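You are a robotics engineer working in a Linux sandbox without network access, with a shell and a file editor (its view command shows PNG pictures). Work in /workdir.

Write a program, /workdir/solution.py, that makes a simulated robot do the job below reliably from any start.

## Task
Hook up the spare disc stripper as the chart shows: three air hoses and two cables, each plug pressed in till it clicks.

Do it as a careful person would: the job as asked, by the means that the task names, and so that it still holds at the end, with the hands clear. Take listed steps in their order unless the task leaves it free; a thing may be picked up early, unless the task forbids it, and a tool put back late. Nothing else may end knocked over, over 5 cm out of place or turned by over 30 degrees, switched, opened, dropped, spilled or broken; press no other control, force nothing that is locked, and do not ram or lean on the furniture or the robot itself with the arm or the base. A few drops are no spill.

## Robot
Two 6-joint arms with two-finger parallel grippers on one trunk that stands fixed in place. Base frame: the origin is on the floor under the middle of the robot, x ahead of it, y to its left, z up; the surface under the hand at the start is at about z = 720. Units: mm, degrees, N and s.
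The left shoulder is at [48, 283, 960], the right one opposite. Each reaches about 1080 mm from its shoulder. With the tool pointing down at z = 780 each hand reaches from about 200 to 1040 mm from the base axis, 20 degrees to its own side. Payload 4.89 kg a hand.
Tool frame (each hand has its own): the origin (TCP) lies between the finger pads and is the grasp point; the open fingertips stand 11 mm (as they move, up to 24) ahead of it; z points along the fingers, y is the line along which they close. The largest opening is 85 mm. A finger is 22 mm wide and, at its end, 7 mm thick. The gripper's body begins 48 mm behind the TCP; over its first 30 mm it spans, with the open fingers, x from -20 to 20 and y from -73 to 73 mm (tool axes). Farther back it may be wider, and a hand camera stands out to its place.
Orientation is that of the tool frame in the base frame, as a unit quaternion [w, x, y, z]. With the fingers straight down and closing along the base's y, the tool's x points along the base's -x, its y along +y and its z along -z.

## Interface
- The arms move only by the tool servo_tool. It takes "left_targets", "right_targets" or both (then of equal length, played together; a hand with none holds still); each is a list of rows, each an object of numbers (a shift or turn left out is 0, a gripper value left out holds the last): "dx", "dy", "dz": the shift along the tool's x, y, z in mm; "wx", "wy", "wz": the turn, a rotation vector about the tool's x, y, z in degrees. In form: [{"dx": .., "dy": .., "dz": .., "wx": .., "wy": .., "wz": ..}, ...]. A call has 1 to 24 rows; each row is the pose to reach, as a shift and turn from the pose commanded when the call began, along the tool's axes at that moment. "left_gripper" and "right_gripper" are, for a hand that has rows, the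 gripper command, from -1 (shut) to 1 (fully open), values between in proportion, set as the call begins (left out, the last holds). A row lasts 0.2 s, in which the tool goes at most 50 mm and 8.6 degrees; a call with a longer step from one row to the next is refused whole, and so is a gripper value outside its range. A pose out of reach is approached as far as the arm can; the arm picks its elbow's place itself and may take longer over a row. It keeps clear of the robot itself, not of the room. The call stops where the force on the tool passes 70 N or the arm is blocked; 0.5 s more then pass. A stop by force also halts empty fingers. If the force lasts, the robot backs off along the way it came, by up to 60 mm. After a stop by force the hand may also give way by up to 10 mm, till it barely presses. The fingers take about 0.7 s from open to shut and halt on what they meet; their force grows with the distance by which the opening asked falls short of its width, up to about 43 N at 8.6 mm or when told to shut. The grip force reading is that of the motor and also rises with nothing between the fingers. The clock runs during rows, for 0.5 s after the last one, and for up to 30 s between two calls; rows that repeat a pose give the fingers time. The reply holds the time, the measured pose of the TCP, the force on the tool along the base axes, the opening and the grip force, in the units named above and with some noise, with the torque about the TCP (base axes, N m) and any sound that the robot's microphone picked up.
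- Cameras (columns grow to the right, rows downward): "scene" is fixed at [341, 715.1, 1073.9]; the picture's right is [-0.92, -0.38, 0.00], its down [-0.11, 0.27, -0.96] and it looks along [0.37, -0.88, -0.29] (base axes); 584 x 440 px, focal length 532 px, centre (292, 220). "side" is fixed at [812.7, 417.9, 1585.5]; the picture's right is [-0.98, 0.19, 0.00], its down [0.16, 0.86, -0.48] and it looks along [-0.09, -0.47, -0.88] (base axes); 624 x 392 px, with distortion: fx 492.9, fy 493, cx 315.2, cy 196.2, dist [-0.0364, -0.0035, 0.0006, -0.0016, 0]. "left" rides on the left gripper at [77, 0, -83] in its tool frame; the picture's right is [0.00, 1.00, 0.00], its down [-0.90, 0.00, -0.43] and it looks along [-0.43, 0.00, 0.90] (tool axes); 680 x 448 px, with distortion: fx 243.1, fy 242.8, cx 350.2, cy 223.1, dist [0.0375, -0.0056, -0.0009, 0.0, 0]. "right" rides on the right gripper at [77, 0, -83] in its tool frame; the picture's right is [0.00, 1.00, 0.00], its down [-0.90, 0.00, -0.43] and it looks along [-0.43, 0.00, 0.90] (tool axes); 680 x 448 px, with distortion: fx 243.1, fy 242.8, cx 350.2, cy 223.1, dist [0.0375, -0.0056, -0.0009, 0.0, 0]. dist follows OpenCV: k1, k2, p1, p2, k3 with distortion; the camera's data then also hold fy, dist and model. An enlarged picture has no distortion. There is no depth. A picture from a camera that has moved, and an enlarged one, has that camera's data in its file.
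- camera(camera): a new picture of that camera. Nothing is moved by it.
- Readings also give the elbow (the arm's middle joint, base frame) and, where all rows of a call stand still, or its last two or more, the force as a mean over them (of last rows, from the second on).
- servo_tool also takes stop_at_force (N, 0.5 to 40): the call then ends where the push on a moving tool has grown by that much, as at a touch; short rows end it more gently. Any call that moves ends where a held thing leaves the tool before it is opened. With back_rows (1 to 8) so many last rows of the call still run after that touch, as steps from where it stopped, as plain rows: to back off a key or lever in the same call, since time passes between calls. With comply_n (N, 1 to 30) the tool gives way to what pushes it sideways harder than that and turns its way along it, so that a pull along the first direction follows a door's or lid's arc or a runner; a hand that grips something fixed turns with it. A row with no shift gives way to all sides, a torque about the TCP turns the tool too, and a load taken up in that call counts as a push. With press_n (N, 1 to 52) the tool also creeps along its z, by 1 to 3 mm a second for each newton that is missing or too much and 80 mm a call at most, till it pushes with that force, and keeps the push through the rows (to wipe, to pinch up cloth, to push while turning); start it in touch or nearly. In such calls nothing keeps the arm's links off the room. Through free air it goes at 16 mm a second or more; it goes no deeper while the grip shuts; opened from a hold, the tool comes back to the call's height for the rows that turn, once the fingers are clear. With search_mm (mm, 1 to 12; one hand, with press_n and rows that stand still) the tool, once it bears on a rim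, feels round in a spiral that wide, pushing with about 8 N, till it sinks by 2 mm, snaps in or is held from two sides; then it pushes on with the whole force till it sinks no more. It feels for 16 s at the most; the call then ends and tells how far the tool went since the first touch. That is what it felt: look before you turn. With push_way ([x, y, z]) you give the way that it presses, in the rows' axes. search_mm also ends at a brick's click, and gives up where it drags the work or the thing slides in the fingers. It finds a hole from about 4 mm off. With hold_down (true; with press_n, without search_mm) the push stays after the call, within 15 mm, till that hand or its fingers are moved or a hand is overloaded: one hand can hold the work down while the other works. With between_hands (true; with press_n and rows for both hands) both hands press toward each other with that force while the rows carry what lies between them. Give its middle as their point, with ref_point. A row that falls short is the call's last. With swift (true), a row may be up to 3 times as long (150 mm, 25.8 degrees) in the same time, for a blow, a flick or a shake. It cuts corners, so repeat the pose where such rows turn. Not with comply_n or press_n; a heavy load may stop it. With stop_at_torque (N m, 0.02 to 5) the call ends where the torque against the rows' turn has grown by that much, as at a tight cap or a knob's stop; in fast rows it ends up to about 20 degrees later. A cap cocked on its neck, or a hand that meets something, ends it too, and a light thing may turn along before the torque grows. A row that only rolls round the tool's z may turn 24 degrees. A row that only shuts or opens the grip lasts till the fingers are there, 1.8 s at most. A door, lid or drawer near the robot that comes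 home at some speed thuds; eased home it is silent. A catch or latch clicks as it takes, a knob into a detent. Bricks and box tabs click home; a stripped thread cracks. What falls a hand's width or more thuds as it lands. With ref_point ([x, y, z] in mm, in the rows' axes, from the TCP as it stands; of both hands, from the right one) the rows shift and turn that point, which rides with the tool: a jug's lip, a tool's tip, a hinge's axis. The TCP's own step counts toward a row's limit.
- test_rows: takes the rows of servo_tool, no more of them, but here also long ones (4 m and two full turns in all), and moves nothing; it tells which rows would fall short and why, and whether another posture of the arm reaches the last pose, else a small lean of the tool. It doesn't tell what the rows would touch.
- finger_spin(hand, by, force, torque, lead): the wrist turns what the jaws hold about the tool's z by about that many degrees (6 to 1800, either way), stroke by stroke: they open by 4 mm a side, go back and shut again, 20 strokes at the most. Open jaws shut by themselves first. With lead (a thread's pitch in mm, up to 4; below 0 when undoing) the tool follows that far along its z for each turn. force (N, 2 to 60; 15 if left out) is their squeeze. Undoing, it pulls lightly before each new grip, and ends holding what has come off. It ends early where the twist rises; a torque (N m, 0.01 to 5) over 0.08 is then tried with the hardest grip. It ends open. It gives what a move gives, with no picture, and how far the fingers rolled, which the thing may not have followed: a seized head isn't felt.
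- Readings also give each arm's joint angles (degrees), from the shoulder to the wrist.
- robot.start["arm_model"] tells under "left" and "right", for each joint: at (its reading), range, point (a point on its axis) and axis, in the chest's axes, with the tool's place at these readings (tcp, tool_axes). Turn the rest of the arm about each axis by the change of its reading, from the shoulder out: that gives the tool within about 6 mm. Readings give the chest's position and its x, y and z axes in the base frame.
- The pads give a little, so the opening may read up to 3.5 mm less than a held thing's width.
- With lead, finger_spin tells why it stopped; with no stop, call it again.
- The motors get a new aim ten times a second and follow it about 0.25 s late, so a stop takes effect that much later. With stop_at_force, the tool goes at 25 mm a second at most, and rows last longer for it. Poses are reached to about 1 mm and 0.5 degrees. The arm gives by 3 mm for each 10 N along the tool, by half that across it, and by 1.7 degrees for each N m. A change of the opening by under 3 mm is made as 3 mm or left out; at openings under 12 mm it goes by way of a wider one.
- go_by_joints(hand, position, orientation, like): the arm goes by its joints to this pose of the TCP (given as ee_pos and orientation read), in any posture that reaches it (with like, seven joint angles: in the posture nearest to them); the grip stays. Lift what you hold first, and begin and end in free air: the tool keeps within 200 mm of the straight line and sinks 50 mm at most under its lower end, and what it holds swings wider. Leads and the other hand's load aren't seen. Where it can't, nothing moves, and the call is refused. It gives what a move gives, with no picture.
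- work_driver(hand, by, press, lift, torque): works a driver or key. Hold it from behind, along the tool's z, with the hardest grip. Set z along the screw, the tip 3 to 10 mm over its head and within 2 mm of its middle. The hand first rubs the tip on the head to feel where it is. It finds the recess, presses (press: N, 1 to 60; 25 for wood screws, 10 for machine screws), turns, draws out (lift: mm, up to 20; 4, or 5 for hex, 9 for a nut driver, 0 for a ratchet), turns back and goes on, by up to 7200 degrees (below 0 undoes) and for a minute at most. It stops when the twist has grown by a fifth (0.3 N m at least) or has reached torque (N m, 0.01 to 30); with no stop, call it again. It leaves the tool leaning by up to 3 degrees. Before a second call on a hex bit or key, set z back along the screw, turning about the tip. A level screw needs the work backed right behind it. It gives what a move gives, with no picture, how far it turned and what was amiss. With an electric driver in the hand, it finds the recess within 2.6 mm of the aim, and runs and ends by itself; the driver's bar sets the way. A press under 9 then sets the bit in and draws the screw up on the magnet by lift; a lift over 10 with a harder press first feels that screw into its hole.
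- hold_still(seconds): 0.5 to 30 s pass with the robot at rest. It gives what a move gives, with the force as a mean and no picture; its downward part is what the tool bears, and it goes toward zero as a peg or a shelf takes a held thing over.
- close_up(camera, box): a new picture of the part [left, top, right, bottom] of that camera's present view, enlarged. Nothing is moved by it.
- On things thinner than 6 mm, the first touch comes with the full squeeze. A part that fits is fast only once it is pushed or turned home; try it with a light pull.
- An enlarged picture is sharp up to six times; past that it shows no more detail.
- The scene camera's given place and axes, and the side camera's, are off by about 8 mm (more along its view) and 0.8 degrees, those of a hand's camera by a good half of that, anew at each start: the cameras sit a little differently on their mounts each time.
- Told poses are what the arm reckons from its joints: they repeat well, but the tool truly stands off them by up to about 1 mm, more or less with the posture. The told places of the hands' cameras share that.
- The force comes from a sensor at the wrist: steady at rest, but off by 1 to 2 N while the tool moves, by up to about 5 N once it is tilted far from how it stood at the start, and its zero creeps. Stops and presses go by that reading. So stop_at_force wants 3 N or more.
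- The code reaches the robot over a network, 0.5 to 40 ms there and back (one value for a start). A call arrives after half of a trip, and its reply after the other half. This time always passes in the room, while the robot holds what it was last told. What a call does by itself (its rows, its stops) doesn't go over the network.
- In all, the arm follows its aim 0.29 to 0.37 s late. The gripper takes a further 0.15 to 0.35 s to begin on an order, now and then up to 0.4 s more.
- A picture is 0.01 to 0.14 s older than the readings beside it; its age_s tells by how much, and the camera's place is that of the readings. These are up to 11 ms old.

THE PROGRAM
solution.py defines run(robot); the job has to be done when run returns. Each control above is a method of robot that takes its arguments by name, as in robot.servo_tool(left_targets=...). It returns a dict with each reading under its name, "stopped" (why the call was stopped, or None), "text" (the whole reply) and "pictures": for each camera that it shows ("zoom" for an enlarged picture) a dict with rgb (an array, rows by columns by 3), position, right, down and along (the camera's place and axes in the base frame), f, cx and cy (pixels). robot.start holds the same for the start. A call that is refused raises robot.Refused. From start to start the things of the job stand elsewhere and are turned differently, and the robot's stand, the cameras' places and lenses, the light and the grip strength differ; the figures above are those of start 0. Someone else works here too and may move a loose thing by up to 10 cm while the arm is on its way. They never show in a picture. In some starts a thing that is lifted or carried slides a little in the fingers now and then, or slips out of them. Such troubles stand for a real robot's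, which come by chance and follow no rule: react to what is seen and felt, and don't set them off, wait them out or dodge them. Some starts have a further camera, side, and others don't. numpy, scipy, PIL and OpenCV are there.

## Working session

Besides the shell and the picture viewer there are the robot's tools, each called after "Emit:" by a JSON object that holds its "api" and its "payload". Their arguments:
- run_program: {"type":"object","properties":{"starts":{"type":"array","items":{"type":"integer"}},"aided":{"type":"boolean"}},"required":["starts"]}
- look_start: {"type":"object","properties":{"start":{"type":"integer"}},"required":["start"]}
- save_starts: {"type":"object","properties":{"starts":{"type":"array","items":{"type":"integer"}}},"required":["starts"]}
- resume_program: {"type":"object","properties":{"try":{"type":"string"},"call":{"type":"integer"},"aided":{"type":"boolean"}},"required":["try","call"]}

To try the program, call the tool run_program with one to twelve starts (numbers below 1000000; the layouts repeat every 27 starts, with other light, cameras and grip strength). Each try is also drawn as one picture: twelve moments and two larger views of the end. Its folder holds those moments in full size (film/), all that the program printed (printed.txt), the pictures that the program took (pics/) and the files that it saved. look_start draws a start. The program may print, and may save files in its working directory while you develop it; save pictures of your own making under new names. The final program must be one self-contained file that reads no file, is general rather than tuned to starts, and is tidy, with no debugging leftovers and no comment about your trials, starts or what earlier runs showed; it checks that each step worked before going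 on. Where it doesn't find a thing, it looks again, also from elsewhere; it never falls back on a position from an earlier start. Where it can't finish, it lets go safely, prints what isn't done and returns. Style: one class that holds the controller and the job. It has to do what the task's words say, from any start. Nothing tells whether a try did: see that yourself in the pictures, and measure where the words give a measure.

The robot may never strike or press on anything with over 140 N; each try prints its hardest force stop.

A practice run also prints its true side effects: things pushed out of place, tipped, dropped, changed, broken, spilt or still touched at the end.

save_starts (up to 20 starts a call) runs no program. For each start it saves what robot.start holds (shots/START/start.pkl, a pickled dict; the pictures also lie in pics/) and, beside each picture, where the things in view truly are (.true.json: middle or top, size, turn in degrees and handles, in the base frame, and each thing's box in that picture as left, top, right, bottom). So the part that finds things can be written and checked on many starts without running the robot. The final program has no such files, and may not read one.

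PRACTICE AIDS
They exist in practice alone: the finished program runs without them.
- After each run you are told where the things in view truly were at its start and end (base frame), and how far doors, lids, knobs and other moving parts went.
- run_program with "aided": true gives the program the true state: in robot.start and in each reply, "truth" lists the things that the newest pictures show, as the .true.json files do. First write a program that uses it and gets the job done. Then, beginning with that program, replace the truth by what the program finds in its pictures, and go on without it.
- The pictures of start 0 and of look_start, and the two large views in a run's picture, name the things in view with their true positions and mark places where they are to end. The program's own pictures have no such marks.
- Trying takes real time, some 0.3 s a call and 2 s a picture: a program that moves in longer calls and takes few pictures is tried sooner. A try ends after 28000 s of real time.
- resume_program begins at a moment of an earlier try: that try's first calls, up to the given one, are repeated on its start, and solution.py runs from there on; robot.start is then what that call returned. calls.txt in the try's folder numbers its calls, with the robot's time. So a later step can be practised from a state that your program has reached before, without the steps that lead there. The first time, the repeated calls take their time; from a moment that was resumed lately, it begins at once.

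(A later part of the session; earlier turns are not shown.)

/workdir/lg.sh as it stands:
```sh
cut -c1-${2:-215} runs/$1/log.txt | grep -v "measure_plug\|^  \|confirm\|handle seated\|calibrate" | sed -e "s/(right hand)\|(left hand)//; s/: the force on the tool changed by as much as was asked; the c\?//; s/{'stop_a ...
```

```bash
cd /workdir && sh lg.sh 017_start23 240 | head -50
```

```text
[22 c18] find_chart [983.9 -43.1 720.3 1.5] 
[26 c24] find_plugs blue 2 ['[ 596.1 -190.2 727.9] h-85 e0' '[564. 148.2 727.9] h95 e0'] TRUE [([564 149 728] 5 90) ([596 -190 728] -174 90)] 
[26 c24] plan_plugging left [564. 148.2 727.9] h95 e0 -> AIR held [ 1.7 0. 27.5] lean 45 wrist [0 0 1] open 22 cost 23 
[42 c32] pick True open 15.7 
[42 c33] look_in_hand [ 2.7 -0.4 27.9] lean 45.7 open 15.7 base [563.7 148.4 774. ] tilt 90.2 TRUE [([564 149 773] 11 90) ([598 -184 728] -131 90)] 
[50 c36] look_in_hand [ 2.4 -0.3 28.3] lean 46.5 open 15.1 base [677.1 199.2 788.9] tilt 1 TRUE [([677 200 789] 13 1) ([485 163 650] -110 4)] 
[57 c41] servo left {} [656.6 199.6 778.2] [2.6 -0.9 11] open 15.1 None ['heard: snap']
[61 c42] insert True off [-0.3 0.1 -0.3] 
[84 c74] find_plugs blue 1 [] TRUE [([676 200 757] 13 1) ([492 163 635] -124 3)] 
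[84 c74] plan_plugging None 
[84 c74] plan_shifting None 
[84 c74] plan_tugging left [503.3 163.9 721.3] h176 e-9 -> None held [11.6 0. 23.2] lean 90 wrist [-0.15 0.01 0.99] open 28 cost 60 
[90 c77] servo left F9 [511.8 163.2 744.8] [0.2 -0.5 -0.2] open 28.4 stopped in row 14 []
[97 c79] resting_pose [587.3 72. 751.9] 
[110 c84] lay_down done 
[110 c84] tug done 
[125 c111] find_plugs blue 1 [] TRUE [([676 200 757] 13 1) ([493 86 658] -102 3)] 
[125 c111] plan_plugging None 
[125 c111] plan_shifting None 
[125 c111] plan_tugging None 
[130 c117] find_plugs red 2 ['[789.1 120. 727.9] h89 e0' '[ 782.9 -250. 727.9] h-91 e0'] TRUE [([789 121 728] 179 90) ([783 -249 728] -2 90)] 
[130 c117] plan_plugging left [789.1 120. 727.9] h89 e0 -> A held [ 1.7 0. 27.5] lean 45 wrist [-0 -0 1] open 22 cost 22 
[146 c125] pick True open 15.7 
[146 c126] look_in_hand [ 2.2 -0.2 27.2] lean 49.9 open 15.7 base [788.4 120.2 774.1] tilt 94.9 TRUE [([789 121 774] 122 94) ([783 -245 728] -142 90)] 
[154 c129] look_in_hand [ 2. -0.4 27.9] lean 51.3 open 15.7 base [699.1 80. 794.6] tilt 1.4 TRUE [([699 81 794] -3 0) ([779 -175 728] -2 90)] 
[163 c135] servo left {} [677 81.7 781.4] [5.5 -2.7 16.4] open 15.7 None ['heard: snap']
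[167 c136] insert True off [-0.1 -0.1 -0.5] 
[177 c144] find_plugs red 1 ['[ 772.1 -193.9 727.9] h-90 e0'] TRUE [([698 82 763] -3 0) ([772 -193 728] -179 90)] 
[177 c144] plan_plugging None 
[177 c144] resting_pose [837.7 -78.8 750.2] 
[177 c144] plan_shifting right [ 772.1 -193.9 727.9] h-90 e0 -> None held [11.6 0. 21.5] lean 90 wrist [0 0 1] open 22 cost 30 
[194 c152] pick True open 15.7 
[194 c153] look_in_hand [12.5 -0.2 22. ] lean 90.1 open 15.7 base [ 772.5 -194.2 772.4] tilt 90.1 TRUE [([698 82 763] -3 0) ([772 -194 772] 179 90)] 
[194 c153] resting_pose [836.9 -78.3 750.7] 
[198 c155] servo right F5 [836.4 -78.6 753.1] [-1.1 -0.9 1.8] open 15.7 stopped in row 5 []
[209 c158] lay_down done 
[213 c163] find_plugs red 1 ['[844.4 -91.9 729.3] h-55 e-11'] TRUE [([698 82 763] -3 0) ([845 -91 729] -120 79)] 
[213 c163] plan_plugging right [844.4 -91.9 729.3] h-55 e-11 -> SHUT held [ 1.7 0. 27.5] lean 45 wrist [0.11 -0.16 0.98] open 22 cost 1 
[229 c171] pick True open 15.1 
[229 c172] look_in_hand [ 1.4 -0.3 28.4] lean 46.4 open 15.1 base [850.1 -98.4 772.9] tilt 80.4 TRUE [([698 82 763] -3 0) ([850 -98 773] -120 80)] 
[229 c173] servo right {} [831.2 -83 870.1] [0 -1.1 -0.3] open 0 stopped in row 8 : the held thing left the tool; the commanded pose is now the ['heard: thud']
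[232 c173] carry FAILED 
[240 c176] lay_down done 
[244 c181] find_plugs red 1 ['[ 861.8 -144.5 727.9] h-28 e0'] TRUE [([698 82 763] -3 0) ([862 -144 728] -117 89)] 
[244 c181] plan_plugging right [ 861.8 -144.5 727.9] h-28 e0 -> SHUT held [ 3.7 0. 26.9] lean 53 wrist [0 0 1] open 22 cost 3 
[263 c192] pick True open 15.7 
[263 c193] look_in_hand [ 1.6 -0.2 24.5] lean 52.4 open 15.7 base [ 854.5 -152.9 773. ] tilt 89.6 TRUE [([698 82 763] -3 0) ([855 -153 773] -121 89)] 
[272 c196] look_in_hand [ 2. -0.4 25. ] lean 53.2 open 15.1 base [698.2 -83.6 796.7] tilt 1.1 TRUE [([698 82 763] -3 0) ([699 -83 797] 157 1)] 
[279 c201] servo right {} [678 -82.2 780.8] [3.7 0.4 11.1] open 15.1 None ['heard: snap']
[283 c202] insert True off [-0.8 0.5 -0.9] 
```

```bash
cd /workdir && cat ins.py tx.py; python3 tx.py 017_start21 34 58; python3 tx.py 017_start21 374 408; grep -n "look_in_hand" runs/017_start21/log.txt | cut -c1-140 | head -50
```

```text
import sys,re,numpy as np
def calls(run):
    t=open(f'runs/{run}/texts.txt').read(); out={}
    for p in re.split(r'(?m)^(?=\d+ (?:servo_tool|camera|close_up|hold_still|go_by_joints) )',t):
        if not p.strip(): continue
        head=p.split('\n')[0]; n=int(head.split()[0]); h='left' if 'left_targets' in head else 'right'
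        g=lambda k:(lambda m: np.array(eval(m[1])) if m else None)(re.search(h+'_'+k+r': (.*)',p))
        f=g('mean force'); out[n]=dict(servo='servo' in head,pos=g('ee_pos'),f=g('wrist_force') if f is None else f,snap='snap' in p,hand=h)
    return out
for run in sys.argv[1:]:
    C=calls(run); name=''
    for l in open(f'runs/{run}/log.txt'):
        m=re.search(r'-> (\w+)',l)
        if m and 'plan_' in l: name=m[1]
        m=re.match(r'\[\d+ c(\d+)\] (?:press|insert) (\w+) off \[(.*?)\]',l)
        if m:
            n=int(m[1]); home=C[n]['pos']-np.array(m[3].split(),float); a=n
            while C[a-1]['servo'] and C[a-1]['pos'][2]-home[2]<19 and n-a<10: a-=1
            f0=C[a]['f']
            print(run[4:].replace('start',''),f'{name:4s}',C[n]['hand'][0],' '.join(f"{(C[k]['pos']-home)[2]:.1f}/{(C[k]['f']-f0)[2]:.0f}({(C[k]['f']-f0)[0]:.0f},{(C[k]['f']-f0)[1]:.0f})"+'*'*C[k]['snap'] for k in range(a+1,n)).replace('-0,','0,').replace('-0)','0)'), (C[n]['pos']-home).round(1)[:2])
import sys,re
run,a,b=sys.argv[1],int(sys.argv[2]),int(sys.argv[3])
t=open(f'runs/{run}/texts.txt').read()
parts=re.split(r'(?m)^(?=\d+ (?:servo_tool|camera|close_up|hold_still|go_by_joints) )',t)
for p in parts:
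    if not p.strip(): continue
    n=int(p.split()[0])
    if a<=n<=b:
        L=p.split('\n'); head=L[0]
        if 'servo_tool' not in head: print(head[:100]); continue
        h='left' if 'left_targets' in head else 'right'
        keep=[l.split(':',1)[1].strip() for l in L[1:] if re.match(r'\s*'+h+r'_(ee_pos|wrist_force|mean force|moment|opening)',l)]
        ex=[l for l in L[1:] if 'heard' in l or 'stopped' in l or 'reach' in l]
        print(head.replace('servo_tool ','').replace('_targets','')[:95],'|',' '.join(keep).replace(', ',' '),ex or '')
34 close_up {'camera': 'left', 'box': [272, 206, 449, 323]} 
35 {'left': (24, [157.9, 28.6, 47.4, 5.5, -66.4, -91.3])}  | [609.1 249.4 868.9] [-0.9 0.3 0.4] [-0.02 -0.04 -0.05] 15.7 
36 {'left': (8, [-0.7, 6.8, 76.5, -5.3, -7.4, -5.6])}  | [658.0 249.4 809.5] [-1.2 -0.2 -0.3] [-0.01 -0.13 0.0] 15.7 
37 close_up {'camera': 'left', 'box': [272, 207, 449, 323]} 
38 {'left': (6, [12.9, 0.7, 10.3, -0.2, -3.3, -0.1])}  | [656.0 250.1 793.0] [-1.0 0.3 0.0] [-0.98 0.18 -0.09] [-0.04 -0.08 -0.07] 15.7 
39 {'left': (7, [7.6, -0.0, 6.6, 0.0, -0.0, 0.0])}  | [655.4 250.3 788.6] [-2.1 0.3 10.7] [-2.25 0.35 10.59] [0.0 -0.25 0.01] 15.7 
40 {'left': (3, [0]), 'press_n': 9, 'search_mm': 4, 'push_way': [0.7637772517204374, -0.0008420 | [654.1 249.4 782.3] [-0.4 0.4 1.2] [-1.65 0.39 7.9] [-0.03 -0.1 -0.05] 15.7 ['stopped in row 3 (left hand): it sank and bears again, or is held from two sides; the commanded pose is now the measured one']
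41 {'left': (4, [-0.7, -0.0, 0.8, -0.0, 0.0, -0.0])}  | [654.3 249.5 782.4] [-3.3 -1.0 0.2] [-3.06 -0.92 0.25] [-0.08 -0.01 -0.07] 15.7 
42 {'left': (6, [5.6, -0.3, 4.2, 0.0, 0.0, 0.0])}  | [653.8 249.4 781.6] [-5.0 0.2 13.0] [-4.87 0.31 12.86] [-0.04 -0.28 -0.06] 15.7 
43 {'left': (4, [2.2, 0.1, 0.4, 0.0, 0.0, 0.0])}  | [653.5 249.3 781.3] [-0.4 1.8 16.3] [-0.57 1.62 16.31] [0.03 -0.48 -0.03] 15.7 
44 {'left': (4, [2.3, 0.4, 2.2, 0.0, -0.0, 0.0])}  | [653.5 249.6 780.6] [-3.0 1.5 22.4] [-3.04 1.41 22.39] [0.0 -0.46 -0.04] 15.7 
45 {'left': (4, [2.4, 0.4, 1.3, -0.0, 0.0, -0.0])}  | [653.4 250.0 780.1] [-2.0 -0.7 26.7] [-2.13 -0.68 26.69] [-0.01 -0.59 -0.01] 15.7 
46 {'left': (8, [-9.6, -0.3, -8.5, -0.0, -0.0, -0.0])}  | [654.0 249.8 780.9] [2.1 0.5 -0.4] [2.25 0.42 -0.36] [0.01 -0.15 0.0] 15.7 
47 {'left': (10, [-21.8, 0.2, -16.3, 0.8, -0.6, 0.4])}  | [655.0 249.8 807.5] [-1.1 0.5 -1.0] [-0.04 -0.2 -0.1] 15.7 
48 close_up {'camera': 'left', 'box': [271, 207, 448, 323]} 
49 {'left': (4, [12.6, 0.6, -16.7, 0.1, 4.1, 0.5])}  | [633.7 250.1 808.8] [-0.5 0.0 -0.3] [0.01 -0.05 -0.03] 15.7 
50 {'left': (16, [-11.1, 0.2, 34.8, -0.0, 0.0, -0.2]), 'stop_at_force': 7}  | [666.8 250.7 791.8] [-1.2 0.2 -0.2] [-0.02 -0.13 -0.06] 15.7 
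51 {'left': (5, [-4.9, -0.4, -20.1, -0.0, 0.0, -0.2])}  | [656.1 250.6 810.4] [-0.3 0.2 -0.3] [0.01 -0.06 -0.05] 15.7 
52 {'left': (4, [11.2, -0.3, 11.3, -0.2, -0.2, -0.0])}  | [656.1 250.0 793.8] [-0.4 0.2 0.3] [-0.61 0.22 0.29] [-0.01 0.0 -0.02] 15.7 
53 {'left': (7, [7.1, -0.0, 7.1, 0.0, -0.0, 0.0])}  | [655.7 250.1 786.4] [-1.4 0.1 5.8] [-1.57 0.06 5.54] [0.03 -0.12 -0.01] 15.7 
54 {'left': (6, [5.3, -0.1, 4.9, -0.0, 0.0, -0.0])}  | [655.6 250.0 782.2] [-2.7 0.4 11.3] [-2.55 0.23 11.23] [0.02 -0.28 0.0] 15.7 
55 {'left': (4, [2.5, -0.0, 1.6, 0.0, -0.0, 0.0])}  | [655.3 250.1 781.1] [-2.8 0.2 15.5] [-2.65 0.23 15.48] [0.06 -0.33 0.05] 15.7 
56 {'left': (4, [3.1, -0.0, 2.2, -0.0, 0.0, -0.0])}  | [654.9 250.2 776.8] [0.2 0.9 16.2] [0.09 0.94 15.64] [0.06 -0.26 0.05] 15.7 ['heard: snap']
57 {'left': (6, [-5.4, 0.3, -5.0, 0.0, 0.0, 0.0])}  | [655.4 250.2 777.0] [2.2 0.9 0.6] [2.21 0.87 0.56] [-0.01 -0.12 -0.01] 15.7 
58 {'left': (3, [0]), 'left_gripper': -0.3647058823529412}  | [654.6 249.8 777.1] [-0.6 -0.4 0.1] [0.02 0.11 0.11] [0.05 -0.04 0.02] 27.2 
374 close_up {'camera': 'right', 'box': [263, 208, 427, 316]} 
375 {'right': (24, [-185.7, 40.6, -190.4, 0.1, -39.2, -113.6])}  | [721.1 -265.4 870.2] [0.7 0.7 -0.6] [0.02 0.01 -0.1] 15.2 
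376 {'right': (9, [45.2, -20.4, 6.6, -18.2, -15.4, -24.1])}  | [679.1 -265.0 841.9] [0.6 1.5 0.1] [-0.03 -0.01 -0.17] 15.2 
377 close_up {'camera': 'right', 'box': [262, 208, 427, 316]} 
378 {'right': (4, [10.0, 0.3, 10.3, -0.1, -0.4, -0.2])}  | [679.6 -264.7 828.1] [0.2 0.9 -0.2] [0.75 0.66 -0.16] [0.07 -0.09 -0.1] 15.2 
379 {'right': (7, [7.1, 0.1, 7.1, -0.0, 0.0, -0.0])}  | [679.6 -265.0 819.3] [0.1 -0.2 3.6] [0.59 -0.29 3.78] [0.04 -0.03 -0.1] 15.2 
380 {'right': (6, [5.6, -0.2, 5.4, -0.0, 0.0, -0.0])}  | [679.1 -265.1 814.8] [-0.1 0.2 11.1] [-0.26 -0.03 11.15] [0.02 -0.07 -0.13] 15.2 
381 {'right': (4, [2.2, -0.2, 1.7, 0.0, 0.0, 0.0])}  | [679.2 -265.1 814.0] [-0.5 0.0 14.8] [-0.47 0.12 15.2] [0.04 -0.2 -0.12] 15.2 
382 {'right': (4, [2.9, -0.1, 2.3, 0.0, 0.0, 0.0])}  | [678.8 -265.2 813.5] [0.5 0.6 22.0] [0.7 0.82 21.51] [0.08 -0.33 -0.09] 15.2 
383 {'right': (4, [2.2, 0.1, 2.1, 0.0, 0.0, 0.0])}  | [679.0 -265.0 813.1] [0.8 1.0 26.6] [0.65 0.71 26.29] [0.04 -0.31 -0.15] 15.2 
384 {'right': (8, [-9.3, -0.1, -8.7, -0.0, 0.0, -0.0])}  | [679.8 -264.9 813.8] [4.2 1.5 3.2] [4.01 1.31 3.26] [0.07 -0.13 -0.12] 15.2 
385 {'right': (10, [-20.2, -0.1, -20.4, 0.2, 0.4, 0.0])}  | [678.6 -264.9 841.7] [0.6 0.8 -0.1] [0.07 -0.01 -0.08] 15.2 
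386 close_up {'camera': 'right', 'box': [262, 207, 426, 316]} 
387 {'right': (4, [15.3, 0.0, -15.3, -0.3, -1.7, 0.1])}  | [656.7 -265.2 841.8] [1.2 1.0 0.1] [0.08 0.05 -0.1] 15.2 
388 {'right': (20, [-22.0, -0.2, 48.2, 0.2, 0.1, 0.3]), 'stop_at_force': 7}  | [706.6 -265.2 824.4] [0.1 1.0 -0.2] [0.05 -0.08 -0.11] 15.2 
389 {'right': (7, [6.1, 0.2, -32.4, -0.1, -0.0, -0.1])}  | [679.1 -265.2 842.6] [0.6 1.6 0.3] [0.02 0.03 -0.17] 15.2 
390 {'right': (4, [11.3, 0.3, 10.4, -0.1, -0.0, -0.1])}  | [679.1 -265.4 826.9] [0.6 1.4 0.5] [0.57 1.14 0.54] [0.04 0.04 -0.14] 15.2 
391 {'right': (7, [7.3, 0.1, 6.9, -0.0, -0.0, -0.0])}  | [679.1 -264.7 818.6] [0.5 0.7 5.0] [0.57 0.88 4.67] [0.08 -0.08 -0.09] 15.2 
392 {'right': (6, [5.3, -0.0, 4.9, 0.0, 0.0, 0.0])}  | [679.0 -264.9 814.7] [-0.4 0.8 10.2] [-0.46 0.8 10.06] [0.06 -0.11 -0.11] 15.2 
393 {'right': (4, [2.8, -0.1, 2.2, 0.0, -0.0, 0.0])}  | [678.6 -264.8 813.5] [-0.6 0.6 15.9] [-0.81 0.74 16.0] [0.06 -0.19 -0.11] 15.2 
394 {'right': (4, [3.0, -0.1, 2.1, -0.0, -0.0, -0.0])}  | [678.4 -264.9 812.8] [1.3 1.9 23.4] [1.08 1.81 23.21] [0.04 -0.27 -0.16] 15.2 
395 {'right': (4, [1.8, 0.2, 1.8, -0.0, 0.0, -0.0])}  | [678.4 -264.9 812.7] [-0.9 0.8 28.0] [-1.12 0.96 28.13] [0.04 -0.31 -0.16] 15.2 
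396 {'right': (8, [-9.5, -0.1, -9.2, 0.0, 0.0, 0.0])}  | [679.4 -264.5 813.9] [5.2 0.6 1.4] [5.12 0.81 1.36] [0.02 -0.09 -0.15] 15.2 
397 {'right': (10, [-20.4, -0.6, -19.7, -0.2, 0.4, -0.1])}  | [677.7 -265.0 841.6] [0.8 1.5 -0.4] [0.01 -0.03 -0.15] 15.2 
398 close_up {'camera': 'right', 'box': [262, 207, 426, 315]} 
399 {'right': (2, [-11.8, -0.0, 12.7, 0.3, -0.8, 0.4])}  | [694.9 -264.9 841.1] [0.2 0.8 0.0] [0.08 -0.05 -0.08] 15.2 
400 {'right': (23, [54.0, 0.1, -32.8, 0.1, -0.3, -0.2]), 'stop_at_force': 7}  | [634.9 -264.7 824.7] [1.0 0.8 -0.2] [0.1 -0.01 -0.09] 15.2 
401 {'right': (9, [-42.4, -0.1, 20.9, -0.1, 0.4, -0.1])}  | [678.2 -264.6 841.2] [0.3 0.9 -0.2] [0.07 -0.06 -0.1] 15.2 
402 {'right': (4, [10.0, -0.2, 10.4, 0.1, -0.1, 0.4])}  | [678.8 -265.2 826.7] [0.7 0.7 0.2] [0.6 0.67 0.32] [0.1 0.0 -0.08] 15.2 
403 {'right': (7, [7.3, 0.1, 6.8, -0.0, 0.0, -0.0])}  | [679.1 -265.0 818.5] [0.4 0.0 4.0] [0.36 0.84 4.16] [0.04 -0.13 -0.11] 15.2 
404 {'right': (6, [5.7, 0.0, 5.2, -0.0, -0.0, -0.0])}  | [678.8 -264.8 814.1] [-0.5 1.5 10.7] [-0.34 0.75 10.58] [0.04 -0.18 -0.15] 15.2 
405 {'right': (4, [2.6, 0.0, 2.0, 0.0, -0.0, 0.0])}  | [678.7 -265.0 813.4] [-1.0 0.9 15.9] [-1.04 0.75 15.66] [0.04 -0.2 -0.14] 15.2 
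406 {'right': (4, [3.1, 0.0, 2.1, 0.0, 0.0, 0.0])}  | [678.2 -265.0 812.7] [1.7 1.0 23.1] [1.51 1.4 23.21] [0.12 -0.33 -0.08] 15.2 
407 {'right': (4, [1.7, 0.2, 1.8, 0.0, -0.0, 0.0])}  | [678.2 -265.0 812.7] [-0.9 0.2 27.7] [-0.94 0.5 28.03] [0.09 -0.37 -0.11] 15.2 
408 {'right': (8, [-9.7, -0.0, -9.1, -0.0, 0.0, -0.0])}  | [679.4 -265.0 813.5] [4.0 2.1 0.7] [4.14 1.99 0.98] [0.09 -0.12 -0.11] 15.2 
16:[42 c34] look_in_hand [ 1.5  0.3 27.5] lean 45.6 open 15.7 base [575.3 126.3 773.3] tilt 90.7 TRUE [([575.0, 126.0, 773.0], 6.0, 90), ([5
17:[50 c37] look_in_hand [ 1.4 -0.3 27.5] lean 48.9 open 15.7 base [676.7 249.  789.2] tilt 3.3 TRUE [([678.0, 249.0, 790.0], 0.0, 0), ([558
20:[73 c48] look_in_hand [ 0.3 -0.6 28.7] lean 44.9 open 15.7 base [676.4 249.2 788.4] tilt 4.1 TRUE [([677.0, 249.0, 789.0], 1.0, 5), ([581
34:[114 c74] look_in_hand [ 0.1 -0.3 28.6] lean 45.1 open 15.2 base [578.4  -6.6 771.4] tilt 90.3 TRUE [([676.0, 250.0, 757.0], 1.0, 1), ([5
35:[122 c77] look_in_hand [ 0.7 -0.8 28.8] lean 45.8 open 15.2 base [698.5 173.6 794.4] tilt 0.6 TRUE [([676.0, 250.0, 757.0], 1.0, 1), ([69
37:[137 c86] look_in_hand [ 0.3 -0.6 29.3] lean 44.2 open 15.2 base [698.4 172.2 791.4] tilt 1.1 TRUE [([676.0, 250.0, 757.0], 1.0, 1), ([69
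55:[184 c115] look_in_hand [ 1.2 -1.1 28.9] lean 46.4 open 15.2 base [ 797.5 -203.2  771.4] tilt 91.5 TRUE [([804.0, 161.0, 728.0], -179.0, 
56:[192 c118] look_in_hand [ 1.8 -0.8 29.3] lean 47.8 open 15.2 base [698.1 -31.5 795.7] tilt 1.5 TRUE [([810.0, 208.0, 728.0], -179.0, 90),
58:[206 c127] look_in_hand [ 1.7 -0.7 28.8] lean 48.1 open 15.2 base [697.  -33.  794.7] tilt 0.8 TRUE [([849.0, 216.0, 728.0], 160.0, 90), 
72:[251 c153] look_in_hand [ 1.4  1.1 29.2] lean 45.6 open 15.2 base [856.5 213.9 771. ] tilt 90.5 TRUE [([856.0, 213.0, 771.0], 159.0, 90),
73:[258 c156] look_in_hand [ 0.3  0.1 29.8] lean 46.4 open 15.2 base [699.8 130.4 795.3] tilt 0.9 TRUE [([700.0, 130.0, 796.0], -16.0, 2), (
89:[294 c180] look_in_hand [-1.2  0.5 30.8] lean 45.6 open 15.7 base [883.1 253.8 772.7] tilt 90.3 TRUE [([883.0, 253.0, 773.0], -23.0, 90),
107:[325 c202] look_in_hand [ 2.8  0.3 27.4] lean 45.5 open 15.7 base [861.9 254.3 772.7] tilt 90.5 TRUE [([862.0, 254.0, 773.0], -18.0, 90)
108:[333 c205] look_in_hand [ 1.6 -0.4 27.7] lean 46.1 open 15.7 base [698.4  89.  795.2] tilt 0.9 TRUE [([699.0, 89.0, 796.0], 2.0, 1), ([7
132:[405 c246] look_in_hand [ 0.8 -0.5 28. ] lean 46.3 open 15.2 base [858.1 -78.9 771.4] tilt 91.2 TRUE [([698.0, 90.0, 763.0], 2.0, 0), ([
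133:[412 c249] look_in_hand [ 1.4 -0.7 28. ] lean 47.8 open 15.2 base [697.6 -78.6 796.8] tilt 1.6 TRUE [([698.0, 90.0, 763.0], 2.0, 0), ([6
150:[448 c274] look_in_hand [ 1.9  0.4 27.7] lean 45.4 open 15.7 base [891.8 214.5 773. ] tilt 90.4 TRUE [([891.0, 214.0, 773.0], -34.0, 90)
151:[457 c277] look_in_hand [ 1.3 -0.4 27.9] lean 47.6 open 15.7 base [699.1  45.4 794.3] tilt 2.1 TRUE [([700.0, 45.0, 795.0], 0.0, 0), ([8
162:[494 c299] look_in_hand [ 0.6 -0.9 28.8] lean 43.4 open 15.2 base [ 828.6 -237.6  771.3] tilt 88.7 TRUE [([698.0, 46.0, 763.0], -1.0, 1)
163:[502 c302] look_in_hand [ 1.1 -0.6 28.9] lean 43.5 open 15.2 base [ 697.2 -151.4  791.6] tilt 0.4 TRUE [([698.0, 46.0, 763.0], -1.0, 1),
183:[541 c327] look_in_hand [11.1 -0.9 18. ] lean 90.4 open 15.7 base [ 931.5 -146.1  772. ] tilt 90.3 TRUE [([930.0, 159.0, 728.0], -6.0, 9
200:[573 c348] look_in_hand [-0.2 -0.7 29.9] lean 46.5 open 15.7 base [ 886.  -183.   771.6] tilt 91.1 TRUE [([919.0, 122.0, 728.0], -105.0,
201:[581 c351] look_in_hand [-0.1 -1.  30.6] lean 46.7 open 15.7 base [ 697.9 -198.7  791.5] tilt 0.5 TRUE [([845.0, -111.0, 735.0], -162.0,
214:[619 c374] look_in_hand [ 1.5 -0.2 27.1] lean 45.2 open 15.2 base [899.9 -59.5 771.9] tilt 74.5 TRUE [([900.0, -60.0, 773.0], -107.0, 73
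215:[627 c377] look_in_hand [ 1.6 -0.5 27.6] lean 45.4 open 15.2 base [ 697.5 -265.5  821.2] tilt 0.4 TRUE [([697.0, -265.0, 822.0], 10.0, 1
217:[642 c386] look_in_hand [ 1.7 -0.4 27.7] lean 46.6 open 15.2 base [ 696.9 -265.4  820.9] tilt 1.7 TRUE [([696.0, -265.0, 822.0], 11.0, 1
220:[666 c398] look_in_hand [ 1.7 -0.5 27.3] lean 47.0 open 15.2 base [ 696.2 -265.4  821.5] tilt 0.9 TRUE [([695.0, -265.0, 822.0], 11.0, 0
237:[724 c435] look_in_hand [ 2.7 -0.7 26.6] lean 45.6 open 15.2 base [ 697.7 -266.5  821.7] tilt 0.7 TRUE [([697.0, -266.0, 823.0], 10.0, 1
239:[738 c444] look_in_hand [ 2.8 -0.6 26.5] lean 45.3 open 15.2 base [ 696.9 -265.4  821.1] tilt 0.2 TRUE [([696.0, -265.0, 822.0], 11.0, 1
242:[762 c456] look_in_hand [ 2.7 -0.7 26.4] lean 45.6 open 15.2 base [ 696.6 -264.9  821.4] tilt 0.4 TRUE [([696.0, -265.0, 822.0], 11.0, 1
259:[820 c493] look_in_hand [ 2.5 -1.2 27.1] lean 44.4 open 15.2 base [ 698.4 -267.   821.6] tilt 0.5 TRUE [([698.0, -266.0, 822.0], 11.0, 1
261:[835 c502] look_in_hand [ 2.3 -0.5 27.2] lean 45.1 open 15.2 base [ 697.3 -265.1  820.5] tilt 1.2 TRUE [([697.0, -265.0, 821.0], 11.0, 0
264:[858 c514] look_in_hand [ 2.4 -0.6 26.9] lean 44.9 open 15.2 base [ 696.8 -266.1  820.8] tilt 0.4 TRUE [([696.0, -266.0, 822.0], 12.0, 1
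281:[917 c551] look_in_hand [ 2.1 -0.3 26.1] lean 45.8 open 15.2 base [ 698.6 -266.1  822.2] tilt 1.0 TRUE [([698.0, -266.0, 823.0], 12.0, 1
283:[932 c560] look_in_hand [ 2.  -0.9 25.8] lean 45.8 open 15.2 base [ 697.3 -266.   820.8] tilt 0.3 TRUE [([697.0, -266.0, 821.0], 13.0, 1
286:[955 c572] look_in_hand [ 1.9 -0.5 25.8] lean 45.8 open 15.2 base [ 697.2 -266.2  821.2] tilt 0.4 TRUE [([697.0, -266.0, 822.0], 13.0, 1
303:[1014 c609] look_in_hand [ 2.1 -0.7 26.3] lean 45.3 open 15.2 base [ 698.4 -265.6  822.3] tilt 0.7 TRUE [([698.0, -265.0, 823.0], 13.0, 
305:[1029 c618] look_in_hand [ 2.  -0.4 26.6] lean 45.4 open 15.2 base [ 696.5 -264.9  820.5] tilt 0.8 TRUE [([696.0, -265.0, 821.0], 14.0, 
308:[1052 c630] look_in_hand [ 2.2 -0.4 26.4] lean 45.4 open 15.2 base [ 696.7 -265.4  821.3] tilt 0.3 TRUE [([696.0, -265.0, 822.0], 14.0, 
```

```bash
cd /workdir && python3 tx.py 017_start23 30 37; ls runs/017_start23/film; sed -n '/^33 /,/^36 /p' runs/017_start23/texts.txt | cut -c1-200
```

```text
30 close_up {'camera': 'left', 'box': [236, 177, 471, 331]} 
31 {'left': (3, [0]), 'left_gripper': -1.0}  | [565.8 127.0 746.6] [-0.8 1.8 1.3] [-0.63 1.41 1.13] [-0.34 -0.14 -0.03] 15.7 
32 {'left': (5, [31.6, -0.2, -32.0, -0.0, -0.0, 0.0])}  | [565.9 127.1 792.0] [-0.9 1.0 0.5] [-0.17 -0.16 -0.05] 15.7 
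33 close_up {'camera': 'left', 'box': [265, 204, 440, 319]} 
34 {'left': (24, [103.0, 58.1, -8.2, -1.2, -71.6, -92.5])}  | [617.3 199.6 869.8] [2.5 -1.9 -3.7] [0.08 -0.09 0.18] 15.1 
35 {'left': (6, [13.8, -0.5, 70.4, 0.2, -0.1, -0.1])}  | [658.5 199.4 810.5] [2.4 -1.7 -3.4] [0.07 -0.07 0.18] 15.1 
36 close_up {'camera': 'left', 'box': [264, 202, 440, 317]} 
37 {'left': (4, [11.6, -0.1, 9.5, 0.2, -0.9, -0.4])}  | [657.1 199.6 795.4] [2.1 -1.1 -3.7] [2.21 -1.22 -3.5] [0.01 -0.17 0.13] 15.1 
00_0s.png
01_27s.png
02_67s.png
03_93s.png
04_125s.png
05_160s.png
06_226s.png
07_285s.png
08_360s.png
09_448s.png
10_621s.png
11_727s.png
33 close_up {'camera': 'left', 'box': [265, 204, 440, 319]} 
 3.90 times; it has an f, cx and cy of its own
34 servo_tool {'left_targets': (24, [103.0, 58.1, -8.2, -1.2, -71.6, -92.5])} 
 t: 47.7
left_ee_pos: [617.3, 199.6, 869.8]
left_orientation: [0.388, 0.003, 0.922, 0.003]
left_wrist_force: [2.5, -1.9, -3.7]
left_moment: [0.08, -0.09, 0.18]
left_opening: 15.1
left_finger_force: 38.2
left_joint angles: [12.3, 29.0, 0.0, 129.2, 203.2, 99.0, 8.3]
left_elbow: [260.1, 369.0, 1332.1]
right_ee_pos: [481.2, -540.6, 1021.1]
right_orientation: [-0.001, -0.003, 1.0, 0.002]
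right_wrist_force: [-0.7, -0.1, -0.3]
right_moment: [0.02, -0.1, 0.0]
right_opening: 85.3
right_finger_force: 0.0
right_joint angles: [-33.8, -7.6, 0.0, 115.1, 107.3, 89.9, -34.2]
right_elbow: [17.0, -382.9, 1381.2]
left joints allow a turn about the tool's z of: [180.0, -160.0]
chest position: [-0.0, 0.0, 959.9]
chest axes: [[1.0, 0.0, 0.0], [0.0, 1.0, 0.0], [0.0, 0.0, 1.0]]
35 servo_tool {'left_targets': (6, [13.8, -0.5, 70.4, 0.2, -0.1, -0.1])} 
 t: 49.6
left_ee_pos: [658.5, 199.4, 810.5]
left_orientation: [0.388, 0.003, 0.922, 0.003]
left_wrist_force: [2.4, -1.7, -3.4]
left_moment: [0.07, -0.07, 0.18]
left_opening: 15.1
left_finger_force: 38.3
left_joint angles: [11.2, 40.3, 0.0, 122.7, 208.1, 98.2, 7.5]
left_elbow: [329.1, 359.0, 1284.0]
right_ee_pos: [481.3, -540.6, 1021.0]
right_orientation: [-0.001, -0.003, 1.0, 0.002]
right_wrist_force: [-0.7, -0.1, -0.5]
right_moment: [0.02, -0.1, 0.0]
right_opening: 85.3
right_finger_force: 0.1
right_joint angles: [-33.9, -7.6, 0.0, 115.1, 107.3, 89.9, -34.2]
right_elbow: [17.0, -382.9, 1381.2]
left joints allow a turn about the tool's z of: [180.0, -160.0]
chest position: [0.1, 0.0, 959.9]
chest axes: [[1.0, 0.0, -0.0001], [0.0, 1.0, 0.0], [0.0001, 0.0, 1.0]]
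36 close_up {'camera': 'left', 'box': [264, 202, 440, 317]} 
```

View /workdir/runs/017_start23/film.png

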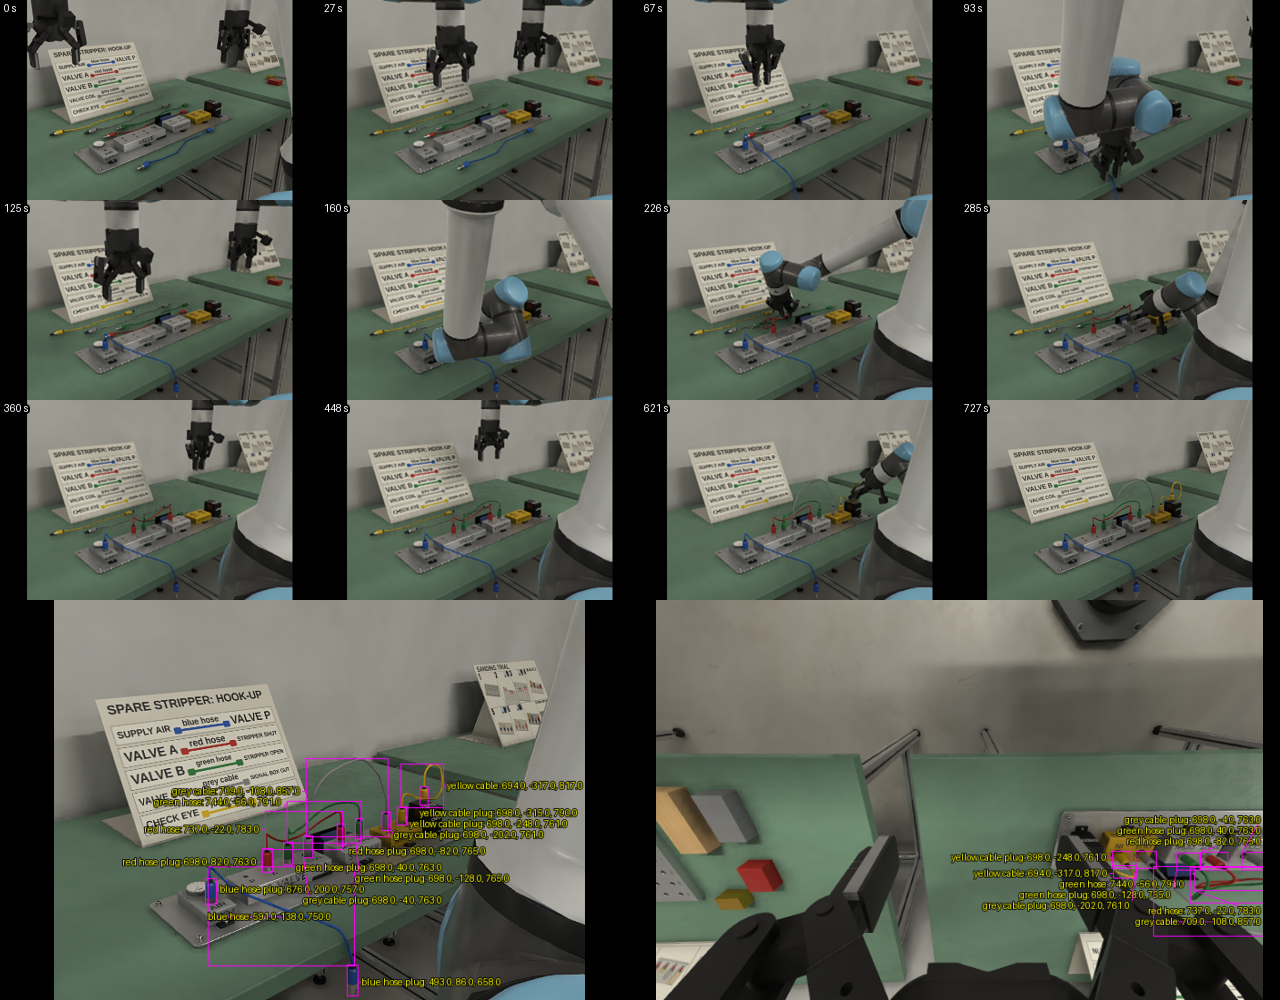

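```bash
cd /workdir && python3 tx.py 017_start23 75 86; grep -n "plan_tugging\|find_plugs blue" runs/017_start23/log.txt | cut -c1-200; cat resume.cfg; ls shots | tr '\n' ' '; ls runs/017_start23/*.pkl | head -3
```

```text
75 {'right': (7, [88.0, -238.0, -68.7, 0.0, -0.1, 0.2])}  | [479.8 -539.2 1019.9] [-0.3 -0.1 0.4] [0.01 -0.04 -0.01] 85.3 
76 {'left': (7, [64.4, -34.6, 159.7, 0.1, -8.4, 4.0]), 'left_gripper': -0.3411764705882353}  | [504.6 164.7 789.9] [1.0 -0.7 -0.2] [0.08 0.13 0.02] 28.1 
77 {'left': (14, [-0.1, -1.2, 50.5, 0.3, 0.0, 0.3]), 'stop_at_force': 9}  | [511.8 163.2 744.8] [0.2 -0.5 -0.2] [0.07 0.01 0.03] 28.4 ["stopped in row 14 (left hand): the force on the tool changed by as much as was asked; the commanded pose now lies on the row's line, as far along as the tool got"]
78 {'left': (3, [0]), 'left_gripper': -1.0}  | [511.7 163.1 745.3] [0.2 -0.4 2.1] [0.21 -0.12 1.15] [0.06 0.05 0.03] 2.7 
79 {'left': (4, [-4.4, 0.2, -29.7, -0.0, -0.0, -0.0])}  | [511.3 163.4 774.4] [0.8 -0.1 -1.0] [0.0 0.09 0.01] 2.7 
80 {'left': (18, [-80.3, -85.5, 22.1, -4.5, 7.7, -64.2])}  | [587.5 71.7 764.8] [0.3 0.1 -0.1] [-0.03 0.04 0.02] 2.7 
81 {'left': (5, [-0.2, 0.4, 12.9, -0.5, -0.1, 0.0]), 'stop_at_force': 5}  | [587.2 72.1 751.6] [0.4 -0.7 -0.1] [0.09 0.03 0.02] 2.7 
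82 {'left': (3, [0]), 'left_gripper': -0.3647058823529412}  | [587.2 72.1 751.6] [-0.3 -0.5 -0.2] [-0.02 -0.57 -0.03] [0.07 -0.03 0.01] 26.7 
83 {'left': (4, [0.1, 0.0, -45.0, 0.0, -0.0, 0.0])}  | [587.3 72.6 797.1] [-0.3 -0.4 -0.8] [0.06 -0.03 0.01] 26.7 
84 {'left': (14, [-95.5, -72.2, -153.5, 0.1, -0.1, 60.0])}  | [698.2 119.7 949.9] [-0.2 0.2 -0.4] [-0.05 -0.06 0.02] 26.7 
85 {'left': (12, [50.2, -0.4, -0.1, -0.0, -0.3, 0.3]), 'right': (12, [-169.0, 318.1, 69.1, -0.0 | [648.1 119.0 950.0] [0.4 -0.2 0.2] [0.29 -0.58 -0.02] [0.02 0.04 0.01] 85.3 
86 camera {'camera': 'left'} 
9:[26 c24] find_plugs blue 2 ['[ 596.1 -190.2  727.9] h-85 e0', '[564.  148.2 727.9] h95 e0'] TRUE [([564.0, 149.0, 728.0], 5.0, 90), ([596.0, -190.0, 728.0], -174.0, 90)] (1.2s)
46:[84 c74] find_plugs blue 1 [] TRUE [([676.0, 200.0, 757.0], 13.0, 1), ([492.0, 163.0, 635.0], -124.0, 3)] (4.4s)
49:[84 c74] plan_tugging left [503.3 163.9 721.3] h176 e-9 -> None held [11.6  0.  23.2] lean 90.0 wrist [-0.15, 0.01, 0.99] open 28 cost 60 (0.8s)
77:[125 c111] find_plugs blue 1 [] TRUE [([676.0, 200.0, 757.0], 13.0, 1), ([493.0, 86.0, 658.0], -102.0, 3)] (3.5s)
80:[125 c111] plan_tugging None (0.4s)
301:[648 c441] find_plugs blue 1 [] TRUE [([676.0, 200.0, 757.0], 13.0, 1), ([493.0, 86.0, 658.0], -102.0, 3)] (3.6s)
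304:[648 c441] plan_tugging None (0.4s)
336:[669 c478] find_plugs blue 1 [] TRUE [([676.0, 200.0, 757.0], 13.0, 1), ([493.0, 86.0, 658.0], -102.0, 3)] (2.9s)
339:[669 c478] plan_tugging None (0.4s)
380:[691 c519] find_plugs blue 1 [] TRUE [([676.0, 200.0, 757.0], 13.0, 1), ([493.0, 86.0, 658.0], -102.0, 3)] (3.3s)
383:[691 c519] plan_tugging None (0.4s)
416:[712 c557] find_plugs blue 1 [] TRUE [([676.0, 200.0, 757.0], 13.0, 1), ([493.0, 86.0, 658.0], -102.0, 3)] (3.3s)
419:[712 c557] plan_tugging None (0.4s)
dict(state='014_start13/state_243.pkl', call=261, start=13, code="g=Record(plug=Record(colour='grey',centre=np.array([926.2,-70.6,727.9]),axis=heading(-8)),hand='right',held=hold(62,6.5),opening=28,socket='COIL',overhang=0); g.pose=tool_pose(g.held,g.plug.centre,g.plug.axis,UP); self.close_up('right', self.socket('COIL'), 45); self.plug_in(g); self.inspect(sorted(self.seated))")
0 1 10 11 12 13 14 15 16 17 18 19 2 20 21 22 23 24 25 26 27 28 3 4 5 54 6 7 8 9 runs/017_start23/data.pkl
runs/017_start23/state_139.pkl
runs/017_start23/state_158.pkl
```

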